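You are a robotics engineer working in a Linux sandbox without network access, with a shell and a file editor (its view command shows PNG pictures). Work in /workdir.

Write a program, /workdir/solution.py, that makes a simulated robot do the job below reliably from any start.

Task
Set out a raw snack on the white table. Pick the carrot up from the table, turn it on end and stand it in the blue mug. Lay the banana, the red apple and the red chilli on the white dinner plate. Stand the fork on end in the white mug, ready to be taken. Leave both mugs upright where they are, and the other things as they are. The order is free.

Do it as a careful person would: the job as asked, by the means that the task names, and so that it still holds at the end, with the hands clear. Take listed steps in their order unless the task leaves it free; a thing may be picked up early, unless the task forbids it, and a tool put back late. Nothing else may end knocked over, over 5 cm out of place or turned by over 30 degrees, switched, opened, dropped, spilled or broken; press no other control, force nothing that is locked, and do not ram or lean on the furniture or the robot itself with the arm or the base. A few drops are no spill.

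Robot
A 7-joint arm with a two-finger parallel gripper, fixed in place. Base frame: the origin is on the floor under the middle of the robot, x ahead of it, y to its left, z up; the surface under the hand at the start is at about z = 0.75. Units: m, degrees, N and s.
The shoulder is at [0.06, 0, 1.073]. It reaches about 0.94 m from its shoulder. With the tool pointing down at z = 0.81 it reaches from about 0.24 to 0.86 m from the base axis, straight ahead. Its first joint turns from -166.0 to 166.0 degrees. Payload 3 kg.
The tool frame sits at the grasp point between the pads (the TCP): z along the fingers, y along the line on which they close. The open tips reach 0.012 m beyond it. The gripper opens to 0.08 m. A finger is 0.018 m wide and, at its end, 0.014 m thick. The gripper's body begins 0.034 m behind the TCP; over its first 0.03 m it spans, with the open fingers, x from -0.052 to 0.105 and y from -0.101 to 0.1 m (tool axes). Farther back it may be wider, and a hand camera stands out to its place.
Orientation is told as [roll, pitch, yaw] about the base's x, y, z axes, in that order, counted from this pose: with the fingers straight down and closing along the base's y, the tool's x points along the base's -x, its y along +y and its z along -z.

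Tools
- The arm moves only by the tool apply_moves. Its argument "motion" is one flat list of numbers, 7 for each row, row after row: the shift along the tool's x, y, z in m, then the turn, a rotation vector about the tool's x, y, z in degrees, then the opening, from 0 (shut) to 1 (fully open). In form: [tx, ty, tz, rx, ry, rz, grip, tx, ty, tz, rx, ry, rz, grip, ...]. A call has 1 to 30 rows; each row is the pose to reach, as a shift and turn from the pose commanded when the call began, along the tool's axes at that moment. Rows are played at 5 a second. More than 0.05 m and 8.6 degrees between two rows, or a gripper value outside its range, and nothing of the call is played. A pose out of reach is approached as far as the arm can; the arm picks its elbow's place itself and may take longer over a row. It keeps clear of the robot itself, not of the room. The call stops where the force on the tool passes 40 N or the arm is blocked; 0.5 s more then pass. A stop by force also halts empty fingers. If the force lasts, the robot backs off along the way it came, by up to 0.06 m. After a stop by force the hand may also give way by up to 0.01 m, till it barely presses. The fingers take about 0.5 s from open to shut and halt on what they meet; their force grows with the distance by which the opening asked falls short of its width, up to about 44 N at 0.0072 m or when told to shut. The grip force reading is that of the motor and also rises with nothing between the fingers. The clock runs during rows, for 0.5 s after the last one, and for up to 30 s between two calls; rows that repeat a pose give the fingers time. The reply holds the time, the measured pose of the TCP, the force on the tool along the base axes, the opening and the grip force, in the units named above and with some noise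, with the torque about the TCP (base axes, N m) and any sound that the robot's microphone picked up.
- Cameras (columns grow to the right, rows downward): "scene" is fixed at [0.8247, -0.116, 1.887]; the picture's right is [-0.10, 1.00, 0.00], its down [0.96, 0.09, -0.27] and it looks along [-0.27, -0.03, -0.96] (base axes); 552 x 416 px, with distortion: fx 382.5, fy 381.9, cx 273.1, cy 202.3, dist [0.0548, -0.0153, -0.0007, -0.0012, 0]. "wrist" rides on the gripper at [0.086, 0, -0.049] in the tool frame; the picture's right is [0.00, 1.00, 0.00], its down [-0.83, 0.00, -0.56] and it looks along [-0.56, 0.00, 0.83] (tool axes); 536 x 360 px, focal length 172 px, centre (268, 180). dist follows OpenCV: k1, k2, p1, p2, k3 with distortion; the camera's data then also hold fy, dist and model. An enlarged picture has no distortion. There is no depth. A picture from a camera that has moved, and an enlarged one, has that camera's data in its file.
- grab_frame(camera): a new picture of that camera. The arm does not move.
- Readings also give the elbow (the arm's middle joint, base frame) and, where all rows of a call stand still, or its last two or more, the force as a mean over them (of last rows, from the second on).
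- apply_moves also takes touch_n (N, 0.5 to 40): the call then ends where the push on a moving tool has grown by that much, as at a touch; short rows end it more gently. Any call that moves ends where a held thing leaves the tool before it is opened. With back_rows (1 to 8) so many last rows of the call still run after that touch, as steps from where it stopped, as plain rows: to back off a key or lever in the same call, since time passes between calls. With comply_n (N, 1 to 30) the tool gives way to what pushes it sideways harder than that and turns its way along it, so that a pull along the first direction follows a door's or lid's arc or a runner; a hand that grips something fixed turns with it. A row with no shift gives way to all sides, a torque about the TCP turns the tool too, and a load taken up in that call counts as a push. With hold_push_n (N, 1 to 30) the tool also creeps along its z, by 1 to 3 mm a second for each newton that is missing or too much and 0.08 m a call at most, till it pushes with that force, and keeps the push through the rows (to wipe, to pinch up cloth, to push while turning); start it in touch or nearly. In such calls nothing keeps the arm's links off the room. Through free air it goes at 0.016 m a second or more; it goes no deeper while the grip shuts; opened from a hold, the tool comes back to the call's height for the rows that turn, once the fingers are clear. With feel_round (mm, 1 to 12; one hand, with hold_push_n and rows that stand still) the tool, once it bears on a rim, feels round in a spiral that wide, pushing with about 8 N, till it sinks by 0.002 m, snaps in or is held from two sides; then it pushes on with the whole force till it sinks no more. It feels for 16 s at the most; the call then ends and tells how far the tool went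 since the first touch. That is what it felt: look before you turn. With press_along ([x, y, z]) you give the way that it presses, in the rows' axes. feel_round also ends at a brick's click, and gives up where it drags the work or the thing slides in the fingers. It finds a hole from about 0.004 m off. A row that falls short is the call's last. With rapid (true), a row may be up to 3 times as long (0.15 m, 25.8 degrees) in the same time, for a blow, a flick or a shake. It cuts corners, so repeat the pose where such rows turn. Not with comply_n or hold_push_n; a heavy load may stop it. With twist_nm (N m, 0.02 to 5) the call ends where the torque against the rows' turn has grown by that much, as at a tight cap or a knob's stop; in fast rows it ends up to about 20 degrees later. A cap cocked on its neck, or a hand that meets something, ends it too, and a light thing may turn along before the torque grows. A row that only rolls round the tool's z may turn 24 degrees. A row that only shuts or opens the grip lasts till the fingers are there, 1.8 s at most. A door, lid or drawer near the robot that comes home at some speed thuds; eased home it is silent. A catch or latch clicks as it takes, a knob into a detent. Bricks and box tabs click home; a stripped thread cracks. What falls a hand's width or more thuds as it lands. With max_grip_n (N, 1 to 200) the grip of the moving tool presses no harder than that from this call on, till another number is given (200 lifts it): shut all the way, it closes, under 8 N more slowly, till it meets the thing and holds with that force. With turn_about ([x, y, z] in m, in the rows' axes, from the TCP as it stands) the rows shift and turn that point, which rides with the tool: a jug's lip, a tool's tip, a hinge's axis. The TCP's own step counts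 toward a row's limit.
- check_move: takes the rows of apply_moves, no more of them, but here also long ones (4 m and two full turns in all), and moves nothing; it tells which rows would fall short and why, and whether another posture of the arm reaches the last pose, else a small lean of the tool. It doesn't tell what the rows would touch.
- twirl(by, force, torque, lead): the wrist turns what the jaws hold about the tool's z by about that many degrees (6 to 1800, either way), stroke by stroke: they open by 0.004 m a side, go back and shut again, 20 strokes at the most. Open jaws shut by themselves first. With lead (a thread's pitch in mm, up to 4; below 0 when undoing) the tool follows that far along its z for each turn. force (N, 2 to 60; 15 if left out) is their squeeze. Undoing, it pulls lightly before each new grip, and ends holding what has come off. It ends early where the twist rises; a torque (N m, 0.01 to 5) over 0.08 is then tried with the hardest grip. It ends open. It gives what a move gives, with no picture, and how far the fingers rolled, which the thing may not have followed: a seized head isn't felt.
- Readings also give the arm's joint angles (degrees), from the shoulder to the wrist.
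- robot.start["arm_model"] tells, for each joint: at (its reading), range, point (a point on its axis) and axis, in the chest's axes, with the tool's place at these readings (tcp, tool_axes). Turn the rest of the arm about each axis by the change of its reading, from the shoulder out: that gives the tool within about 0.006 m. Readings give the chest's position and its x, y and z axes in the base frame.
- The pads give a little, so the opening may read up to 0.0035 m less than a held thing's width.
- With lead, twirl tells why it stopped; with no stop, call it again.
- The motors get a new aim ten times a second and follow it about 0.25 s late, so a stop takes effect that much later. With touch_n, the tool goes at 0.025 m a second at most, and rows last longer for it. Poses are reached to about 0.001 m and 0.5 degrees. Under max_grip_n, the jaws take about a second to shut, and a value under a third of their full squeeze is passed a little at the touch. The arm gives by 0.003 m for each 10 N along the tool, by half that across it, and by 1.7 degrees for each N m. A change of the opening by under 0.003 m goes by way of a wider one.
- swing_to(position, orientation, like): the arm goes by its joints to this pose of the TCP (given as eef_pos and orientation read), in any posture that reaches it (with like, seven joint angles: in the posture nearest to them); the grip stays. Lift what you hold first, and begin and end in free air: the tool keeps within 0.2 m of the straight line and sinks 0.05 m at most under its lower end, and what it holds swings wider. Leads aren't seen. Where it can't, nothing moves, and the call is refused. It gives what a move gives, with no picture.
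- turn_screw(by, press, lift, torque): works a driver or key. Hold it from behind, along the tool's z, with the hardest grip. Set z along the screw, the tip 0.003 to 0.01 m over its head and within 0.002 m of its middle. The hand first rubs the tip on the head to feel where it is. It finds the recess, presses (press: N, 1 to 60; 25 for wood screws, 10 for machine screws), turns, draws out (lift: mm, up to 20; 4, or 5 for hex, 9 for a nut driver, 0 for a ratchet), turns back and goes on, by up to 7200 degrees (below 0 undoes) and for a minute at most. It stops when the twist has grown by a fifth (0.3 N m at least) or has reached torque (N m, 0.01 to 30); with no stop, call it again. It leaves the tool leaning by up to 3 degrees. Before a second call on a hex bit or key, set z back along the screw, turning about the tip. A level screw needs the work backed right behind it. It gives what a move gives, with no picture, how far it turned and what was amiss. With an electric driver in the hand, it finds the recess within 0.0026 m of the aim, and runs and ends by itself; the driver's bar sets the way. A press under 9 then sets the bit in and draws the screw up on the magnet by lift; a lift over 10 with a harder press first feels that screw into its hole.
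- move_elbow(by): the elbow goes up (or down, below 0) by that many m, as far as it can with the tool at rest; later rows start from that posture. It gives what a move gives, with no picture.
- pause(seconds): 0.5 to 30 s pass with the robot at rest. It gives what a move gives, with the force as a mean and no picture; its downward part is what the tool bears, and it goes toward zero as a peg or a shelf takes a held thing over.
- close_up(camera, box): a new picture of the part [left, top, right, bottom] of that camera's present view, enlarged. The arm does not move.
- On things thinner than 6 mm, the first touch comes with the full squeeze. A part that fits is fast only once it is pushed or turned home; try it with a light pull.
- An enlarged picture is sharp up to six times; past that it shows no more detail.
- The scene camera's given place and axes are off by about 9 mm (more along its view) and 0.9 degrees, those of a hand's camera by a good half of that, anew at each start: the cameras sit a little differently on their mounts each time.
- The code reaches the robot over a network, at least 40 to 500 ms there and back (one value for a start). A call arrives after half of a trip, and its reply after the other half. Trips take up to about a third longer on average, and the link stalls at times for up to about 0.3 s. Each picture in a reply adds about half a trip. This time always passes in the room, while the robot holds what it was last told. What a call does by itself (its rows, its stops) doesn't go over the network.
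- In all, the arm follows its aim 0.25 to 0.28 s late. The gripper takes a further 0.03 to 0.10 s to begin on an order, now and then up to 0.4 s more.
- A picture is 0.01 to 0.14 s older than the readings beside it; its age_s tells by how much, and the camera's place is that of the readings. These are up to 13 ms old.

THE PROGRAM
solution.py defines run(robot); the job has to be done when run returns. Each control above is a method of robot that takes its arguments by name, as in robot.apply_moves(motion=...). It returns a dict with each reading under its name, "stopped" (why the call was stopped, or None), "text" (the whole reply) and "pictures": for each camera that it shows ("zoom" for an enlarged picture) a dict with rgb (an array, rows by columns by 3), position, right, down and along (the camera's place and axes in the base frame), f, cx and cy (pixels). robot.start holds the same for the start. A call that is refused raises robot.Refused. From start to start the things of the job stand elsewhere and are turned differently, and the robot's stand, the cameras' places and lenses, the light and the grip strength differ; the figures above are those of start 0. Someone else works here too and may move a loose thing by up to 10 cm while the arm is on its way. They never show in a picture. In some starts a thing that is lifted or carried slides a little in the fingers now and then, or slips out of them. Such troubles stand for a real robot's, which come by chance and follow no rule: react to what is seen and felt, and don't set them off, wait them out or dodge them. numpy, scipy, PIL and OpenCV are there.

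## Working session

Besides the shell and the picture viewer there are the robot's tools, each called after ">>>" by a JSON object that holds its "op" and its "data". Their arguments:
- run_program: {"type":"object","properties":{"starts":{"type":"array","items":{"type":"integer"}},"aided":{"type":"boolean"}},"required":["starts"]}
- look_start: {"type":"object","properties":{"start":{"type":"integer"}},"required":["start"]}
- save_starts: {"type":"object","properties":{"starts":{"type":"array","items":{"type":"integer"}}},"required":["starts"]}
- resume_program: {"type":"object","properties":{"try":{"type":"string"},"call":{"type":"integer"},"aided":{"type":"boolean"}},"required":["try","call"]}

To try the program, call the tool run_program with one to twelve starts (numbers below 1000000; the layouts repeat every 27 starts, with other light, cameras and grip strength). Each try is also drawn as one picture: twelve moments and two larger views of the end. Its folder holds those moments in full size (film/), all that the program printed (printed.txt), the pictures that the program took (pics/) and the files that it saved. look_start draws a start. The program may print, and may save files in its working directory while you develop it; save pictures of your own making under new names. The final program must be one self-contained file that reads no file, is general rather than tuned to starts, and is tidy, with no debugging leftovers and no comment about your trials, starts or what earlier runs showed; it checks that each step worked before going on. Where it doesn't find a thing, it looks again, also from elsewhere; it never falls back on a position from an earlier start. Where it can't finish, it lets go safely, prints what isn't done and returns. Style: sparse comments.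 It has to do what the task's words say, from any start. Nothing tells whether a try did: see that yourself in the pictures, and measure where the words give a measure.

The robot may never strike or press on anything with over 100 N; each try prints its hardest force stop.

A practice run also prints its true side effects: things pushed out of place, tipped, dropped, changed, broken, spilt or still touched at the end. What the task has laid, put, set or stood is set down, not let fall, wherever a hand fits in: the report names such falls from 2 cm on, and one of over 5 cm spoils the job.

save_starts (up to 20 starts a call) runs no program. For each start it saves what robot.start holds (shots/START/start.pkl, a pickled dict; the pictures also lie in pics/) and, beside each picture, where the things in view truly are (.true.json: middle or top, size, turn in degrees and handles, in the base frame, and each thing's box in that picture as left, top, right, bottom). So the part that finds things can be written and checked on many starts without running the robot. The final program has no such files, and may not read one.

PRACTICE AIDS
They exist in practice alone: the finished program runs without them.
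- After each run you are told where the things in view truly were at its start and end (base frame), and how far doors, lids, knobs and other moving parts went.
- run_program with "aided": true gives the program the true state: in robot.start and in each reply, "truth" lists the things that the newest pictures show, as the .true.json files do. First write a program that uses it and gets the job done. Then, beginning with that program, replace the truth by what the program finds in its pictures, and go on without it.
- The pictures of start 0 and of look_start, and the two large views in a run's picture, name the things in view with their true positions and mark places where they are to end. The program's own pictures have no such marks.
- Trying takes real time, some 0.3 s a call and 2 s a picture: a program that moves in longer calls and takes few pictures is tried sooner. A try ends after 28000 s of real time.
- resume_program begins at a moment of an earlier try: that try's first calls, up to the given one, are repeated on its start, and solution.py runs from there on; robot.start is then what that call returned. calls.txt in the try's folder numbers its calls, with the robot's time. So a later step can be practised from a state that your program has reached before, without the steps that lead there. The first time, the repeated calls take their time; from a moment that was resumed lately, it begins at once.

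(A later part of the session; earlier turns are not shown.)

```bash
cd /workdir && ls dev runs && wc -l dev/p*.py && cat dev/p1_kin.py dev/p2_view.py
```

```text
dev:
build.sh
common.py
debug.py
hooks.py
lg.py
montage.py
offs.pkl
old_p3.txt
p1_kin.py
p2_view.py
p3_find.py
p4_arm.py
p5_plan.py
p6_job.py
show.py
t_cal.py
t_calfind.py
t_clut.py
t_col.py
t_crop.py
t_f2.py
t_f3.py
t_f4.py
t_f5.py
t_find.py
t_kin.py
t_mount.py
t_pad.py
t_plan.py
t_pole.py
t_side.py
t_st.py
x2.py
x3.py
xlib.py

runs:
003_start0
004_start0
004_start5
005_start10
005_start11
005_start12
005_start14
005_start2
005_start20
005_start23
005_start25
006_start15
007_start0
008_start0
  141 dev/p1_kin.py
  166 dev/p2_view.py
  349 dev/p3_find.py
  173 dev/p4_arm.py
  162 dev/p5_plan.py
  329 dev/p6_job.py
 1320 total
from functools import partial
from types import SimpleNamespace

import cv2
import numpy as np
from scipy import ndimage
from scipy.optimize import least_squares
from scipy.spatial.transform import Rotation, Slerp

TABLE = 0.75
X, Y, UP = np.eye(3)
TOOL_DOWN = np.diag([-1.0, 1.0, -1.0])


# ---------------------------------------------------------------- geometry

def unit(v):
    return v / np.maximum(np.linalg.norm(v, axis=-1, keepdims=True), 1e-12)


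def turn(axis, degrees):
    """Rotation matrices about one axis, one for each angle."""
    k = np.cross(np.eye(3), unit(np.asarray(axis, float)))
    a = np.radians(degrees)[..., None, None]
    return np.eye(3) + np.sin(a) * k + (1 - np.cos(a)) * (k @ k)


def apply(R, v):
    return (R @ v[..., None])[..., 0]


def heading(v):
    return np.degrees(np.arctan2(v[..., 1], v[..., 0]))


def wrap(degrees):
    return (degrees + 180) % 360 - 180


def at_height(xy, z):
    xy = np.asarray(xy, float)[..., :2]
    return np.concatenate([xy, np.broadcast_to(z, xy.shape[:-1])[..., None]], -1)


def apart(a, b):
    """Level distance."""
    return np.linalg.norm(np.asarray(a)[..., :2] - np.asarray(b)[..., :2], axis=-1)


def combinations(*values):
    return [g.ravel() for g in np.meshgrid(*values, indexing="ij")]


SPHERE = unit(np.array(combinations(*[[-1.0, -0.4, 0.4, 1.0]] * 3)).T)


class Kinematics:
    """Batched forward and inverse kinematics from the robot's own arm model."""

    def __init__(self, start):
        model = start["arm_model"]
        chest, origin = np.array(start["chest axes"]).T, np.array(start["chest position"])
        self.zero = np.array(model["at"])
        self.low, self.high = np.array(model["range"]).T
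        self.points = np.array(model["point"]) @ chest.T + origin
        self.axes = unit(np.array(model["axis"]) @ chest.T)
        self.tcp = chest @ model["tcp"] + origin
        self.tool = chest @ np.array(model["tool_axes"]).T
        self.shoulder = self.points[0]

    def forward(self, q):
        """Tool place, tool axes, and a point on each joint axis with its direction."""
        R, t = np.tile(np.eye(3), (len(q), 1, 1)), np.zeros((len(q), 3))
        points, axes = [], []
        for j, (point, axis) in enumerate(zip(self.points, self.axes)):
            points.append(R @ point + t)
            axes.append(R @ axis)
            R = R @ turn(axis, q[:, j] - self.zero[j])
            t = points[-1] - R @ point
        return R @ self.tcp + t, R @ self.tool, np.stack(points, 1), np.stack(axes, 1)

    def links(self, q):
        """Balls round the elbow, the forearm and the wrist."""
        points = self.forward(q)[2]
        centres = points[:, 3:4] + np.array([[0], [0.4], [0.7], [1]]) * (points[:, 5:6] - points[:, 3:4])
        return np.concatenate([centres, np.full((len(q), 4, 1), 0.085)], 2)

    def stretch(self, p, R):
        """Least distance from the shoulder to the wrist, as a share of the arm's length."""
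        length = np.linalg.norm(np.diff(self.points[[0, 3, 5]], axis=0), axis=1).sum()
        hand = (self.tcp - self.points[5]) @ self.tool
        span = apply(np.swapaxes(R, 1, 2), p - self.shoulder)
        return np.hypot(np.hypot(span[:, 0], span[:, 1]) - np.hypot(*hand[:2]), span[:, 2] - hand[2]) / length

    def refine(self, p, R, q, steps=25, settle=0):
        """Damped least squares; the first `settle` steps also seek an easy, elbow-up posture."""
        q = q.copy()
        middle, half = (self.high + self.low) / 2, (self.high - self.low) / 2
        for step in range(steps + 1):
            now, axes_now, points, axes = self.forward(q)
            twist = Rotation.from_matrix(R @ axes_now.transpose(0, 2, 1)).as_rotvec()
            error = np.hstack([p - now, 0.2 * twist])
            if step == steps:
                return q, np.linalg.norm(error, axis=1) < 5e-4
            J = np.concatenate([np.cross(axes, now[:, None] - points), 0.2 * axes], 2)
            pull = np.zeros_like(q)
            if step < settle:
                pull = -0.5 * ((q - middle) / half) ** 9
                pull[:, 2] -= 0.3 * np.radians(q[:, 2])
            gram = J.transpose(0, 2, 1) @ J + np.eye(6) * (2e-3 if step < settle / 2 else 5e-5)
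            rest = error - np.einsum("nji,nj->ni", J, pull)
            dq = np.degrees(pull + (J @ np.linalg.solve(gram, rest[..., None]))[..., 0])
            dq /= np.maximum(1, np.abs(dq).max(1, keepdims=True) / 25)
            q = np.clip(q + dq, self.low + 2, self.high - 2)

    def seeds(self, p, R, wrist):
        q = np.tile([0.0, 15, 0, 100, wrist, 65, 0], (len(p), 1))
        q[:, 0] = heading(p - 0.2 * R[:, :, 2] - self.shoulder)
        _, axes_now, _, _ = self.forward(q)
        rel = axes_now.transpose(0, 2, 1) @ R
        roll = np.degrees(np.arctan2(rel[:, 1, 0] - rel[:, 0, 1], rel[:, 0, 0] + rel[:, 1, 1]))
        middle = (self.high[6] + self.low[6]) / 2
        q[:, 6] = middle + wrap(roll - middle)
        return q

    def strain(self, q):
        """Grows near joint limits, at full stretch, and with the elbow or wrist swung far."""
        margin = np.minimum(q - self.low, self.high - q)
        return (np.sum(np.clip(1 - margin / 20, 0, 1) ** 2, 1) * 3 + np.clip((50 - q[:, 3]) / 20, 0, 2) ** 2
                + (q[:, 2] / 70) ** 2 + (q[:, 4] / 140) ** 2 + np.clip((q[:, 5] - 135) / 15, 0, 9) ** 2
                + np.clip((-q[:, 1] - 45) / 20, 0, 9) ** 2)

    def inverse(self, p, R, wrists=(0,)):
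        """The easiest posture for each pose, and its strain (infinite where there is none)."""
        best, cost = np.zeros((len(p), 7)), np.full(len(p), np.inf)
        for wrist in wrists:
            q, ok = self.refine(p, R, self.seeds(p, R, wrist), steps=32, settle=20)
            strain = np.where(ok, self.strain(q), np.inf)
            best[strain < cost] = q[strain < cost]
            cost = np.minimum(cost, strain)
        return best, cost


# ---------------------------------------------------------------- pictures

CAMERA_PLACE = np.array([0.0859, 0.0, -0.0486])
CAMERA_AXES = turn([0, 1, 0], -34.2) @ turn(UP, 90.0)
PADS = np.array([[0.0, -0.0452, 0.003], [0.0, 0.0452, 0.003]])


class Grid:
    """A square of cells on the table; rows run along x and columns along y."""

    def __init__(self, centre, half, step):
        self.centre = np.array(centre[:2], float)
        self.step, self.n = step, int(round(2 * half / step)) + 1
        self.origin = self.centre - step * (self.n - 1) / 2

    def xy(self, cells):
        return self.origin + self.step * np.asarray(cells)

    def cells(self, xy):
        return (np.asarray(xy)[..., :2] - self.origin) / self.step

    def all(self):
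        return self.xy(np.stack(np.indices((self.n, self.n)), -1))

    def read(self, image, xy):
        i = np.clip(np.rint(self.cells(xy)).astype(int), 0, self.n - 1)
        return image[i[..., 0], i[..., 1]]


class View:
    """An undistorted picture, balanced so that the table is white, and its camera."""

    def __init__(self, picture, offset=np.zeros(6)):
        self.f, self.middle = picture["f"], np.array([picture["cx"], picture["cy"]]) - 0.5
        given = np.column_stack([picture[k] for k in ("right", "down", "along")])
        self.given = np.array(picture["position"], float), Rotation.from_matrix(given).as_matrix()
        self.correct(offset)
        rgb = np.asarray(picture["rgb"], np.float32)
        darkest = rgb.min(2)
        low, high = np.percentile(darkest, [70, 90])
        self.rgb = rgb / np.median(rgb[(darkest >= low) & (darkest <= high)], 0)
        self.usable = np.ones(darkest.shape, np.uint8)

    def correct(self, offset):
        """Shift and turn the camera from its given place, along its own axes."""
        position, axes = self.given
        self.position = position + axes @ offset[:3]
        self.axes = axes @ Rotation.from_rotvec(offset[3:]).as_matrix()

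    def tool(self):
        """The tool's pose when this picture of the hand camera was taken."""
        position, axes = self.given
        R = axes @ CAMERA_AXES.T
        return position - R @ CAMERA_PLACE, R

    def pixels(self, points):
        local = (points - self.position) @ self.axes
        return self.middle + self.f * local[..., :2] / np.maximum(local[..., 2:], 1e-3)

    def rays(self, pixels):
        return at_height((pixels - self.middle) / self.f, 1.0) @ self.axes.T

    def read(self, image, points):
        """An image's values where these points appear, and whether they are in view."""
        u, v = np.moveaxis(self.pixels(points), -1, 0)
        return ndimage.map_coordinates(image, [v, u], order=1), ndimage.map_coordinates(self.usable, [v, u], order=0) > 0

    def hide(self, points):
        hull = cv2.convexHull(np.clip(self.pixels(points), -5000, 5000).astype(np.int32))
        cv2.fillConvexPoly(self.usable, hull, 0)

    def flat(self, grid, z, image=None):
        """The picture as cast onto the level plane at height z, and where that is seen."""
        camera = np.array([[self.f, 0, self.middle[0]], [0, self.f, self.middle[1]], [0, 0, 1]])
        plane = np.column_stack([[0, grid.step, 0], [grid.step, 0, 0], at_height(grid.origin, z) - self.position])
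        warp, size = camera @ self.axes.T @ plane, (grid.n, grid.n)
        flat = cv2.warpPerspective(self.rgb if image is None else image, warp, size,
                                   flags=cv2.INTER_LINEAR | cv2.WARP_INVERSE_MAP, borderMode=cv2.BORDER_REPLICATE)
        return flat, cv2.warpPerspective(self.usable, warp, size, flags=cv2.WARP_INVERSE_MAP) > 0


def blur(image, sigma):
    return cv2.GaussianBlur(np.asarray(image, np.float32), (0, 0), sigma)


def disc(radius):
    return cv2.getStructuringElement(cv2.MORPH_ELLIPSE, (2 * int(round(radius)) + 1,) * 2)


def grow(mask, radius):
    return cv2.dilate(mask.astype(np.uint8), disc(radius)) > 0


def gradient(image):
    return np.stack([cv2.Sobel(image, cv2.CV_32F, 0, 1), cv2.Sobel(image, cv2.CV_32F, 1, 0)], -1) / 8


def track_features(views, grid, z):
    """Pixels at which marks of the first view appear in every view, with their weights."""
    flats = [v.flat(grid, z, v.rgb.mean(2)) for v in views]
    images = [np.clip(128 + 220 * (blur(f, 0.8) - blur(f, 12)), 0, 255).astype(np.uint8) for f, _ in flats]
    inside = [~grow(~seen, 8) for _, seen in flats]
    marks = cv2.goodFeaturesToTrack(images[0], 500, 0.002, 6, mask=inside[0].astype(np.uint8), blockSize=7)
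    slope = gradient(blur(images[0], 1))
    tensor = ndimage.uniform_filter(slope[..., None] * slope[..., None, :], (15, 15, 1, 1))
    tensor = grid.read(tensor, grid.xy(marks[:, 0, ::-1]))
    tensor /= np.trace(tensor, axis1=1, axis2=2)[:, None, None] + 2
    pixels, valid = [], []
    for view, image, seen in zip(views, images, inside):
        there, ok, _ = cv2.calcOpticalFlowPyrLK(images[0], image, marks, None, winSize=(15, 15), maxLevel=3)
        back, _, _ = cv2.calcOpticalFlowPyrLK(image, images[0], there, None, winSize=(15, 15), maxLevel=3)
        xy = grid.xy(there[:, 0, ::-1])
        valid.append((ok[:, 0] > 0) & (np.linalg.norm(back - marks, axis=2)[:, 0] < 0.7) & grid.read(seen, xy))
        pixels.append(view.pixels(at_height(xy, z)))
    keep = np.sum(valid, 0) >= 3
    weights = np.linalg.cholesky(tensor + 1e-3 * np.eye(2)).transpose(0, 2, 1) * np.array(valid)[..., None, None]
    return np.array(pixels)[:, keep], weights[:, keep]


def triangulate(views, pixels, weights):
    """Points that fit their rays best, and the weighted level distances that are left."""
    rays = np.array([v.rays(px) for v, px in zip(views, pixels)])
    slopes = rays[..., :2] / rays[..., 2:]
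    A = weights @ np.concatenate([np.broadcast_to(np.eye(2), slopes.shape + (2,)), -slopes[..., None]], -1)
    b = apply(A, np.array([v.position for v in views])[:, None])
    points = np.linalg.solve(np.einsum("vnij,vnik->njk", A, A), np.einsum("vnij,vni->nj", A, b)[..., None])[..., 0]
    return points, apply(A, points) - b


def pad_pixels(views):
    """Middles of the two dark pads, which alone stay dark in every view; None if unclear."""
    brightest = np.max([v.rgb.mean(2) for v in views], 0)
    labels, count = ndimage.label(ndimage.binary_opening(brightest < 0.48, disc(3)))
    areas = np.bincount(labels.ravel())[1:]
    if count < 2:
        return None
    largest = np.argsort(-areas)[:2]
    middles = np.array(ndimage.center_of_mass(labels > 0, labels, largest + 1))[:, ::-1]
    alike = areas[largest[1]] > 0.7 * areas[largest[0]] and abs(middles[0, 1] - middles[1, 1]) < 10
    return middles[np.argsort(middles[:, 0])] if alike else None


def mount_offset(views, centre):
    """How the hand camera truly sits, from views at several turns of the open hand; None if unclear."""
    offset, spread = np.zeros(6), np.array([0.006] * 3 + [0.01] * 3)
    p, R = views[0].tool()
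    pads, pads_seen = p + PADS @ R.T, pad_pixels(views)

    def misfit(scaled):
        for view in views:
            view.correct(scaled * spread)
        terms = [triangulate(views, pixels, weights)[1].ravel() / 4e-4, scaled]
        if pads_seen is not None:
            terms += [(views[0].pixels(pads) - pads_seen).ravel()] * 30
        return np.concatenate(terms)

    for scales in ((8, 2), (1, 0.5)):
        pixels, weights = track_features(views, Grid(centre, 0.42, 0.0015), TABLE + 0.02)
        if pixels.shape[1] < 20:
            return None
        for scale in scales:
            offset = least_squares(misfit, offset / spread, loss="cauchy", f_scale=scale).x * spread
    left = np.abs(misfit(offset / spread))
    return offset if np.median(left[left > 0]) < 1.5 else None
```

```bash
cd /workdir && cat dev/p3_find.py
```

```text
# ---------------------------------------------------------------- finding things

MUG_RADIUS, MUG_BORE, MUG_HEIGHT, MUG_FLOOR = 0.039, 0.034, 0.095, 0.010
PLATE_RADIUS = 0.134
PLATE_PROFILE = ([0.068, 0.084, 0.099, 0.114, 0.134], [0.0065, 0.0155, 0.0215, 0.0235, 0.025])
APPLE_RADIUS, APPLE_HEIGHT = 0.0375, 0.066
BOWL, CUP = (0.0855, 0.07), (0.04, 0.105)  # rim radius and height
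# Stations from the tines' points to the handle's end: distance, half width, height as it lies.
FORK = np.array([[0.0, 0.012, 0.027, 0.037, 0.057, 0.077, 0.097, 0.127, 0.157, 0.195],
                 [0.011, 0.0115, 0.012, 0.0125, 0.012, 0.005, 0.0035, 0.0043, 0.0053, 0.005],
                 [0.021, 0.011, 0.003, 0.003, 0.010, 0.014, 0.012, 0.008, 0.004, 0.003]])
# Hue range in degrees and least saturation.
TINTS = {"warm": (-25, 26, 0.33), "yellow": (48, 70, 0.26), "brown": (26, 70, 0.15), "blue": (-155, -120, 0.22)}
# Tint, hue range, length range and range of the greatest radius.
PRODUCE = {"banana": ("yellow", (50, 66), (0.12, 0.24), (0.012, 0.026)),
           "carrot": ("warm", (10.5, 23), (0.125, 0.2), (0.011, 0.022)),
           "chilli": ("warm", (-15, 10), (0.055, 0.13), (0.005, 0.014))}


class Thing:
    """A loose thing as a chain of balls."""

    def __init__(self, name, spine, radii):
        self.name, self.spine, self.radii = name, np.array(spine, float), np.array(radii, float)
        self.centre = np.average(self.spine, 0, self.radii ** 2)
        self.along = np.linalg.norm(self.spine - self.spine[0], axis=1)
        self.thickness = np.minimum(self.radii, 0.002) if name == "fork" else self.radii

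    def posts(self):
        """Upright, rounded cylinders that enclose it: x, y, core radius, core top, rounding."""
        return np.column_stack([self.spine[:, :2], self.radii - self.thickness, self.spine[:, 2], self.thickness])

    def shifted(self, shift):
        return Thing(self.name, self.spine + shift, self.radii)

    def reversed(self):
        return Thing(self.name, self.spine[::-1], self.radii[::-1])


class Mug:
    def __init__(self, name, xy, handle):
        self.name, self.centre, self.handle = name, at_height(xy, TABLE + MUG_HEIGHT), handle

    def posts(self):
        grip = [[*(self.centre + self.handle * r)[:2], 0.006, TABLE + top, 0.005]
                for r, top in ((0.047, 0.085), (0.058, 0.083), (0.069, 0.075))]
        return np.array([[*self.centre[:2], MUG_RADIUS, self.centre[2], 0.001]] + grip)


class Plate:
    name = "plate"

    def __init__(self, xy):
        self.centre = at_height(xy, TABLE + PLATE_PROFILE[1][-1])

    def posts(self):
        return np.zeros((0, 5))

    def floor(self, points):
        """Height of the plate, or of the table beside it, under these points."""
        return TABLE + np.interp(apart(points, self.centre), *PLATE_PROFILE, right=0.0)


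def tinted(view, tint):
    hue, saturation, value = cv2.split(cv2.cvtColor(blur(view.rgb, 0.6), cv2.COLOR_RGB2HSV))
    if tint == "dark":
        return np.float32(value < 0.45)
    low, high, least = TINTS[tint]
    return np.float32((wrap(hue) > low) & (wrap(hue) < high) & (saturation > least) & (value > 0.2))


def components(mask, least):
    labels, _ = ndimage.label(mask)
    return [labels == k + 1 for k in np.flatnonzero(np.bincount(labels.ravel())[1:] >= least)]


def summit(score, cell):
    """A peak's place between the cells."""
    i, j = np.clip(cell, 1, len(score) - 2)
    lines = score[i - 1:i + 2, j], score[i, j - 1:j + 2]
    return np.array([i, j]) + [np.clip((a - c) / (2 * (a - 2 * b + c) - 1e-9), -1, 1) for a, b, c in lines]


def greyness(rgb):
    """Brightness of what has no colour, and 0 elsewhere."""
    return np.where(np.ptp(rgb, axis=2) < 0.2, rgb.mean(2), 0).astype(np.float32)


def crispness(rgb):
    """Near 1 at sharp edges and fine marks, near 0 on plain ground and in soft shadows."""
    grey = rgb.mean(2)
    slope = np.linalg.norm(gradient(blur(grey, 0.6) - blur(grey, 2.0)), axis=-1)
    return blur(slope / (slope + 0.02), 0.7)


def fork_points(places, angles, s, sides):
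    """Points at stations along a lying fork and at offsets to its side, for each middle and heading."""
    local = np.array([[s - FORK[0, -1] / 2, side] for side in sides])
    spots = places[:, None, None] + np.moveaxis(turn(UP, angles)[:, None, :2, :2] @ local, 2, -1)
    return at_height(spots, TABLE + np.interp(s, FORK[0], FORK[2]))


def fork_edges(read, places, angles):
    """How well the fork's outline runs along sharp edges, with none just beside it or past its ends."""
    s = np.arange(-0.0145, 0.21, 0.003)
    half, within = np.interp(s, FORK[0], FORK[1]), (s > 0) & (s < FORK[0, -1])
    values, _ = read(fork_points(places, angles, s, [-0.85 * half, 0.85 * half, -half - 0.0035, half + 0.0035]))
    return ((values[:, :2] - values[:, 2:]).sum(1) * np.where(within, 1, -2)).mean(1)


def fork_fit(read, places, angles, spacing=0.004):
    """How well a wide head and a narrow handle stand out from plain flanks, and end where they should."""
    s = np.arange(-0.018, 0.214, spacing)
    half = np.interp(s, FORK[0], FORK[1])
    sides = [k * half + d for k, d in ((-0.7, 0), (0, 0), (0.7, 0), (-1, -0.003), (1, 0.003), (-1, -0.01), (1, 0.01))]
    values, seen = read(fork_points(places, angles, s, sides))
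    inside, near, far, seen = values[:, :3], values[:, 3:5], values[:, 5:], seen.all(1, keepdims=True)

    def mean(terms, part=True):
        """Mean over the seen stations of a part; a part that is mostly unseen counts for less."""
        return (terms * seen * part).sum(2) / np.maximum((seen * part).sum(2), 0.7 * np.sum(part & np.isfinite(s)))

    contrast = np.minimum(np.abs(inside[:, :, None] - far[:, None]).min(2) / 0.14, 1)
    contrast *= np.clip((inside.min(1, keepdims=True) - 0.1) / 0.2, 0, 1)
    head = mean(contrast, (s > 0) & (s < 0.062)).min(1)
    handle = mean(contrast, (s > 0.075) & (s < FORK[0, -1])).mean(1)
    beyond = mean(contrast, (s < 0) | (s > FORK[0, -1])).mean(1)
    rough = mean(np.minimum(np.abs(near - far) / 0.3, 1)).mean(1)
    dim = np.maximum(mean(0.72 - far).mean(1), 0)
    return 0.6 * np.minimum(head, handle) + 0.4 * np.maximum(head, handle) - 0.4 * beyond - 0.7 * rough - 2 * dim


class Sight:
    """What one or more views show of a square of the table."""

    def __init__(self, views, centre, wide=False):
        self.views, self.wide, self.masks = views, wide, {}
        self.grid = Grid(centre, 0.7, 0.002) if wide else Grid(centre, 0.27, 0.0015)

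    def layers(self, z, tint=None):
        if tint and tint not in self.masks:
            self.masks[tint] = [tinted(v, tint) for v in self.views]
        images = self.masks[tint] if tint else [None] * len(self.views)
        flats, seen = zip(*[v.flat(self.grid, z, i) for v, i in zip(self.views, images)])
        return np.array(flats), np.array(seen)

    def share(self, z, tint):
        flats, seen = self.layers(z, tint)
        return (flats * seen).sum(0) / np.maximum(seen.sum(0), 1)

    def merged(self, z):
        flats, seen = self.layers(z)
        return (flats * seen[..., None]).sum(0) / np.maximum(seen.sum(0), 1)[..., None]

    def find(self, name):
        if name in PRODUCE:
            return self.produce(name)
        if name.endswith("mug"):
            return self.mug(name)
        return {"plate": self.plate, "apple": self.apple, "fork": self.fork}[name]()

    def hue(self, mask, z):
        flats, seen = self.layers(z)
        colour = np.median(flats[seen & mask], 0)
        return wrap(cv2.cvtColor(colour[None, None], cv2.COLOR_RGB2HSV)[0, 0, 0])

    def whole(self, mask, z):
        """Whether a patch lies in full view, not cut off by the edge of what is seen."""
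        seen = np.pad(self.layers(z, "warm")[1].any(0)[1:-1, 1:-1], 1)
        return seen[grow(mask, 2)].all()

    def balls(self, z):
        warm = ndimage.binary_fill_holes(self.share(z, "warm") > 0.5)
        return cv2.morphologyEx(warm.astype(np.uint8), cv2.MORPH_OPEN, disc(0.024 / self.grid.step)) > 0

    def apple(self):
        z = TABLE + APPLE_HEIGHT / 2 + 0.003
        for patch in components(self.balls(z), np.pi * (0.028 / self.grid.step) ** 2):
            radius = self.grid.step * np.sqrt(patch.sum() / np.pi)
            if radius < 0.048 and self.hue(patch, z) < 13 and self.whole(patch, z):
                xy = self.grid.xy(np.argwhere(patch).mean(0))
                return Thing("apple", [at_height(xy, TABLE + APPLE_HEIGHT / 2)], [APPLE_RADIUS])
        return None

    def produce(self, name):
        """The banana, carrot or chilli, its spine running from the thinner end to the thicker."""
        tint, hues, lengths, radii = PRODUCE[name]
        z, step = TABLE + np.mean(radii) - 0.001, self.grid.step
        mask = self.share(z, tint) > 0.5
        if tint == "warm":
            mask &= ~grow(self.balls(z), 0.002 / step)
        mask = ndimage.binary_fill_holes(ndimage.binary_closing(mask, disc(0.002 / step)))
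        for patch in sorted(components(mask, 4e-4 / step ** 2), key=np.sum, reverse=True):
            points, depth = self.grid.xy(np.argwhere(patch)), ndimage.distance_transform_edt(patch) * step
            along = points @ np.linalg.eigh(np.cov(points.T))[1][:, 1]
            if not (lengths[0] < np.ptp(along) < lengths[1] and radii[0] < depth.max() < radii[1]
                    and hues[0] < self.hue(patch, z) < hues[1] and self.whole(patch, z)):
                continue
            along = along if np.median(along) > (along.max() + along.min()) / 2 else -along
            stations = np.linspace(along.min() + 0.003, along.max() - 0.003, int(np.ptp(along) / 0.008))
            spine = np.array([points[np.abs(along - s) < 0.004].mean(0) for s in stations])
            thick = np.maximum(ndimage.map_coordinates(depth, self.grid.cells(spine).T, order=1), 0.003)
            return Thing(name, at_height(spine, TABLE + thick), thick)
        return None

    def edge_field(self, z):
        """Direction of the edges at a height, as doubled angles, whatever their contrast."""
        flats, seen = self.layers(z)
        fields = []
        for flat, inside in zip(flats, seen):
            gx, gy = np.moveaxis(gradient(blur(flat, 0.0011 / self.grid.step)), -1, 0) * 0.001 / self.grid.step
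            strength = (gx * gx + gy * gy).sum(2) + 3 * 0.004 ** 2
            fields.append(np.array([(gx * gx - gy * gy).sum(2), 2 * (gx * gy).sum(2)]) / strength * ~grow(~inside, 2))
        return np.float32(np.sum(fields, 0) / max(seen.sum(0).max(), 1))

    def rings(self, field, radius, width):
        """Places where the edges run round a circle of this radius, best first, with their scores."""
        ring = Grid([0, 0], self.grid.step * int((radius + 3 * width) / self.grid.step), self.grid.step).all()
        weight = np.exp(-0.5 * ((np.linalg.norm(ring, axis=-1) - radius) / width) ** 2)
        angle = 2 * np.radians(heading(ring))
        score = sum(cv2.filter2D(f, -1, np.float32(k * weight / weight.sum()), borderType=cv2.BORDER_CONSTANT)
                    for f, k in zip(field, (np.cos(angle), np.sin(angle))))
        peaks = np.argwhere((score == ndimage.maximum_filter(score, int(0.05 / self.grid.step))) & (score > 0.1))
        return sorted(((score[tuple(c)], self.grid.xy(summit(score, c))) for c in peaks), key=lambda s: -s[0])

    def plate(self):
        rings = self.rings(self.edge_field(TABLE + PLATE_PROFILE[1][-1]), PLATE_RADIUS, 0.002)
        return Plate(rings[0][1]) if rings and rings[0][0] > 0.25 else None

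    def around(self, image, xy, *radii):
        return self.grid.read(image, xy + np.multiply.outer(radii, turn(UP, np.arange(0.0, 360, 6))[:, :2, 0]))

    def hollows(self, radius, z):
        """Middles of bright rims of this size that run round a plain, darker hollow."""
        flat = self.merged(z)
        for score, xy in self.rings(self.edge_field(z), radius, 0.0022)[:12]:
            rim = self.around(flat, xy, radius - 0.001, radius, radius + 0.001).min(2).max(0)
            inner = self.around(flat, xy, radius - 0.0055, radius - 0.0045).mean((0, 2))
            red, green, blue = np.moveaxis(self.around(flat, xy, 0.01, 0.02, 0.03), -1, 0)
            plain = np.mean((np.abs(green - blue) < 0.1) & (np.abs(red - green) < 0.2))
            if score > 0.45 and np.median(rim) > 0.62 and np.median(rim - inner) > 0.05 and plain > 0.45:
                yield xy

    def mug(self, name):
        z = TABLE + MUG_HEIGHT
        blue = self.share(z - 0.008, "blue")
        for xy in self.hollows(MUG_RADIUS - 0.0025, z):
            handle = self.handle(xy)
            wall = self.around(blue, xy, 0.04, 0.043, 0.046).mean()
            grip = self.grid.read(blue, xy + np.outer([0.048, 0.054, 0.06, 0.066], handle[:2])).mean()
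            if wall < 0.6 and name == ("blue mug" if grip > 0.45 or wall > 0.12 else "white mug"):
                return Mug(name, xy, handle)
        return None

    def handle(self, xy):
        """The way that a mug's handle points: two parallel edges running outward."""
        angles = np.arange(0.0, 360, 3)
        out, side = combinations(np.arange(0.046, 0.068, 0.002), [-0.007, -0.006, 0.006, 0.007])
        spots = xy + (turn(UP, angles)[:, :2, :2] @ np.array([out, side])).transpose(0, 2, 1)
        cos, sin = (self.grid.read(f, spots).mean(1) for f in self.edge_field(TABLE + 0.08))
        score = -cos * np.cos(np.radians(2 * angles)) - sin * np.sin(np.radians(2 * angles))
        return turn(UP, angles[ndimage.uniform_filter1d(score, 3, mode="wrap").argmax()])[:, 0]

    def fork(self):
        """A rough search on the level plane, then a close fit of the fork's shape in each view."""
        step, stride = self.grid.step, int(round(0.003 / self.grid.step))
        rough = blur(np.pad(greyness(self.merged(TABLE + 0.009))[1:-1, 1:-1], 1), 0.0016 / step)
        around = cv2.morphologyEx(rough, cv2.MORPH_CLOSE, disc(0.012 / step))
        likely = (around - rough > 0.05) & (around > 0.65) & (rough > 0.25)
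        places = self.grid.xy(np.argwhere(likely[::stride, ::stride]) * stride)
        if not len(places):
            return None

        def on_plane(points):
            return self.grid.read(rough, points), self.grid.read(rough, points) > 0

        scores = np.array([fork_fit(on_plane, places, np.full(1, a), 0.0116) for a in np.arange(0.0, 360, 4)])
        left, fits = scores.max(0), []
        while len(fits) < 5 and (not fits or left.max() > scores.max() - 0.15):
            k = left.argmax()
            left[apart(places, places[k]) < 0.02] = -9
            fits.append(self.fork_near(places[k], 4.0 * scores[:, k].argmax()))
        score, fork = max(fits, key=lambda fit: fit[0])
        return fork if score > (0.5 if self.wide else 0.68) else None

    def fork_near(self, xy, angle):
        """The fork that fits best near a middle and a heading, with its score."""
        def climb(fit, images, xy, angle):
            for reach in (1, 0.5, 0.25):
                along, across, swing = combinations(*[np.linspace(-r, r, n) * reach for r, n in ((0.016, 9), (0.004, 5), (2.5, 5))])
                tried = xy + np.column_stack([along, across]) @ turn(UP, angle)[:2, :2].T
                fits = [fit(partial(view.read, image), tried, angle + swing) for view, image in zip(self.views, images)]
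                score = np.mean(sorted(fits, key=np.max)[len(fits) // 4:], 0)
                xy, angle = tried[score.argmax()], angle + swing[score.argmax()]
            return score.max(), xy, angle

        score, xy, angle = climb(fork_fit, [blur(greyness(view.rgb), 0.6) for view in self.views], xy, angle)
        edges, xy, angle = climb(fork_edges, [crispness(view.rgb) for view in self.views], xy, angle)
        s = np.linspace(0, FORK[0, -1], 27)
        return score + edges, Thing("fork", fork_points(xy[None], np.array([angle]), s, [0 * s])[0, 0], np.interp(s, FORK[0], FORK[1]))

    def standing(self, name, mug):
        """How clearly all views show the carrot or the fork rising out of a mug's mouth, from 0 to 1."""
        bearing, out, lean, veer = combinations(np.arange(0.0, 360, 6), [0.01, 0.02, 0.028], np.arange(4.0, 45, 4), np.arange(-60.0, 61, 12))
        mouth = mug.centre + out[:, None] * turn(UP, bearing)[:, :, 0]
        way = (turn(UP, bearing + veer) @ turn(Y, lean))[:, :, 2]
        rise = np.linspace(-0.02, 0.05, 10) if name == "carrot" else np.linspace(0.015, 0.08, 10)
        points, shares = mouth[:, None] + rise[:, None] * way[:, None], []
        for view in self.views:
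            grey = blur(greyness(view.rgb), 0.7)
            streaks = cv2.morphologyEx(grey, cv2.MORPH_BLACKHAT, disc(11)) * (grey > 0.15)
            marks = tinted(view, "warm") if name == "carrot" else blur(np.minimum(streaks / 0.15, 1), 1.5)
            shares.append(view.read(marks, points)[0].mean(1))
        return np.min(shares, 0).max()

    def clutter(self):
        """Posts for the bowl, the paper cup and whatever is coloured."""
        posts = [[*xy, CUP[0] + 0.002, TABLE + CUP[1], 0.003] for xy in self.hollows(CUP[0], TABLE + CUP[1])]
        dark = self.share(TABLE + BOWL[1], "dark")
        for score, xy in self.rings(self.edge_field(TABLE + BOWL[1] - 0.002), BOWL[0], 0.002)[:1]:
            if score > 0.3 and self.around(dark, xy, 0.06, 0.07, 0.08).mean() > 0.5:
                posts.append([*xy, BOWL[0] - 0.002, TABLE + BOWL[1] - 0.002, 0.003])
        for tint in ("brown", "warm", "blue"):
            posts += self.lumps(tint)
        return np.array(posts).reshape(-1, 5)

    def lumps(self, tint):
        """Posts for patches of a tint; each one is widest at the level where the views agree on its outline."""
        levels, step, posts = np.arange(0.002, 0.06, 0.003), self.grid.step, []
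        layers = [self.layers(TABLE + z, tint) for z in levels]
        votes = np.array([((flats > 0.5) & seen).sum(0) for flats, seen in layers])
        voters = np.array([seen.sum(0) for _, seen in layers])
        solid, claimed = (votes == voters) & (votes > 0), (votes > 0) & (voters > 1)
        core = cv2.morphologyEx(np.uint8((solid & claimed).any(0)), cv2.MORPH_OPEN, disc(0.005 / step))
        for patch in components(core, 3e-4 / step ** 2):
            near = grow(patch, 0.01 / step)
            k = np.argmax((solid & claimed)[:, near].sum(1) / np.maximum(claimed[:, near].sum(1), 1))
            labels, _ = ndimage.label(solid[k])
            outline = ndimage.binary_fill_holes(grow(np.isin(labels, labels[patch & solid[k]]), 0.003 / step))
            depth = ndimage.distance_transform_edt(outline) * step
            dome, left = min(levels[k] + 0.005, depth.max()), depth.copy()
            while left.max() > max(0.004, 0.5 * depth.max()):
                cell = np.unravel_index(left.argmax(), left.shape)
                rounding = min(dome, depth[cell])
                posts.append([*self.grid.xy(cell), depth[cell] - rounding, TABLE + levels[k] + 0.003, rounding])
                cv2.circle(left, cell[::-1], int(depth[cell] / step * 0.7), 0, -1)
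        return posts
```

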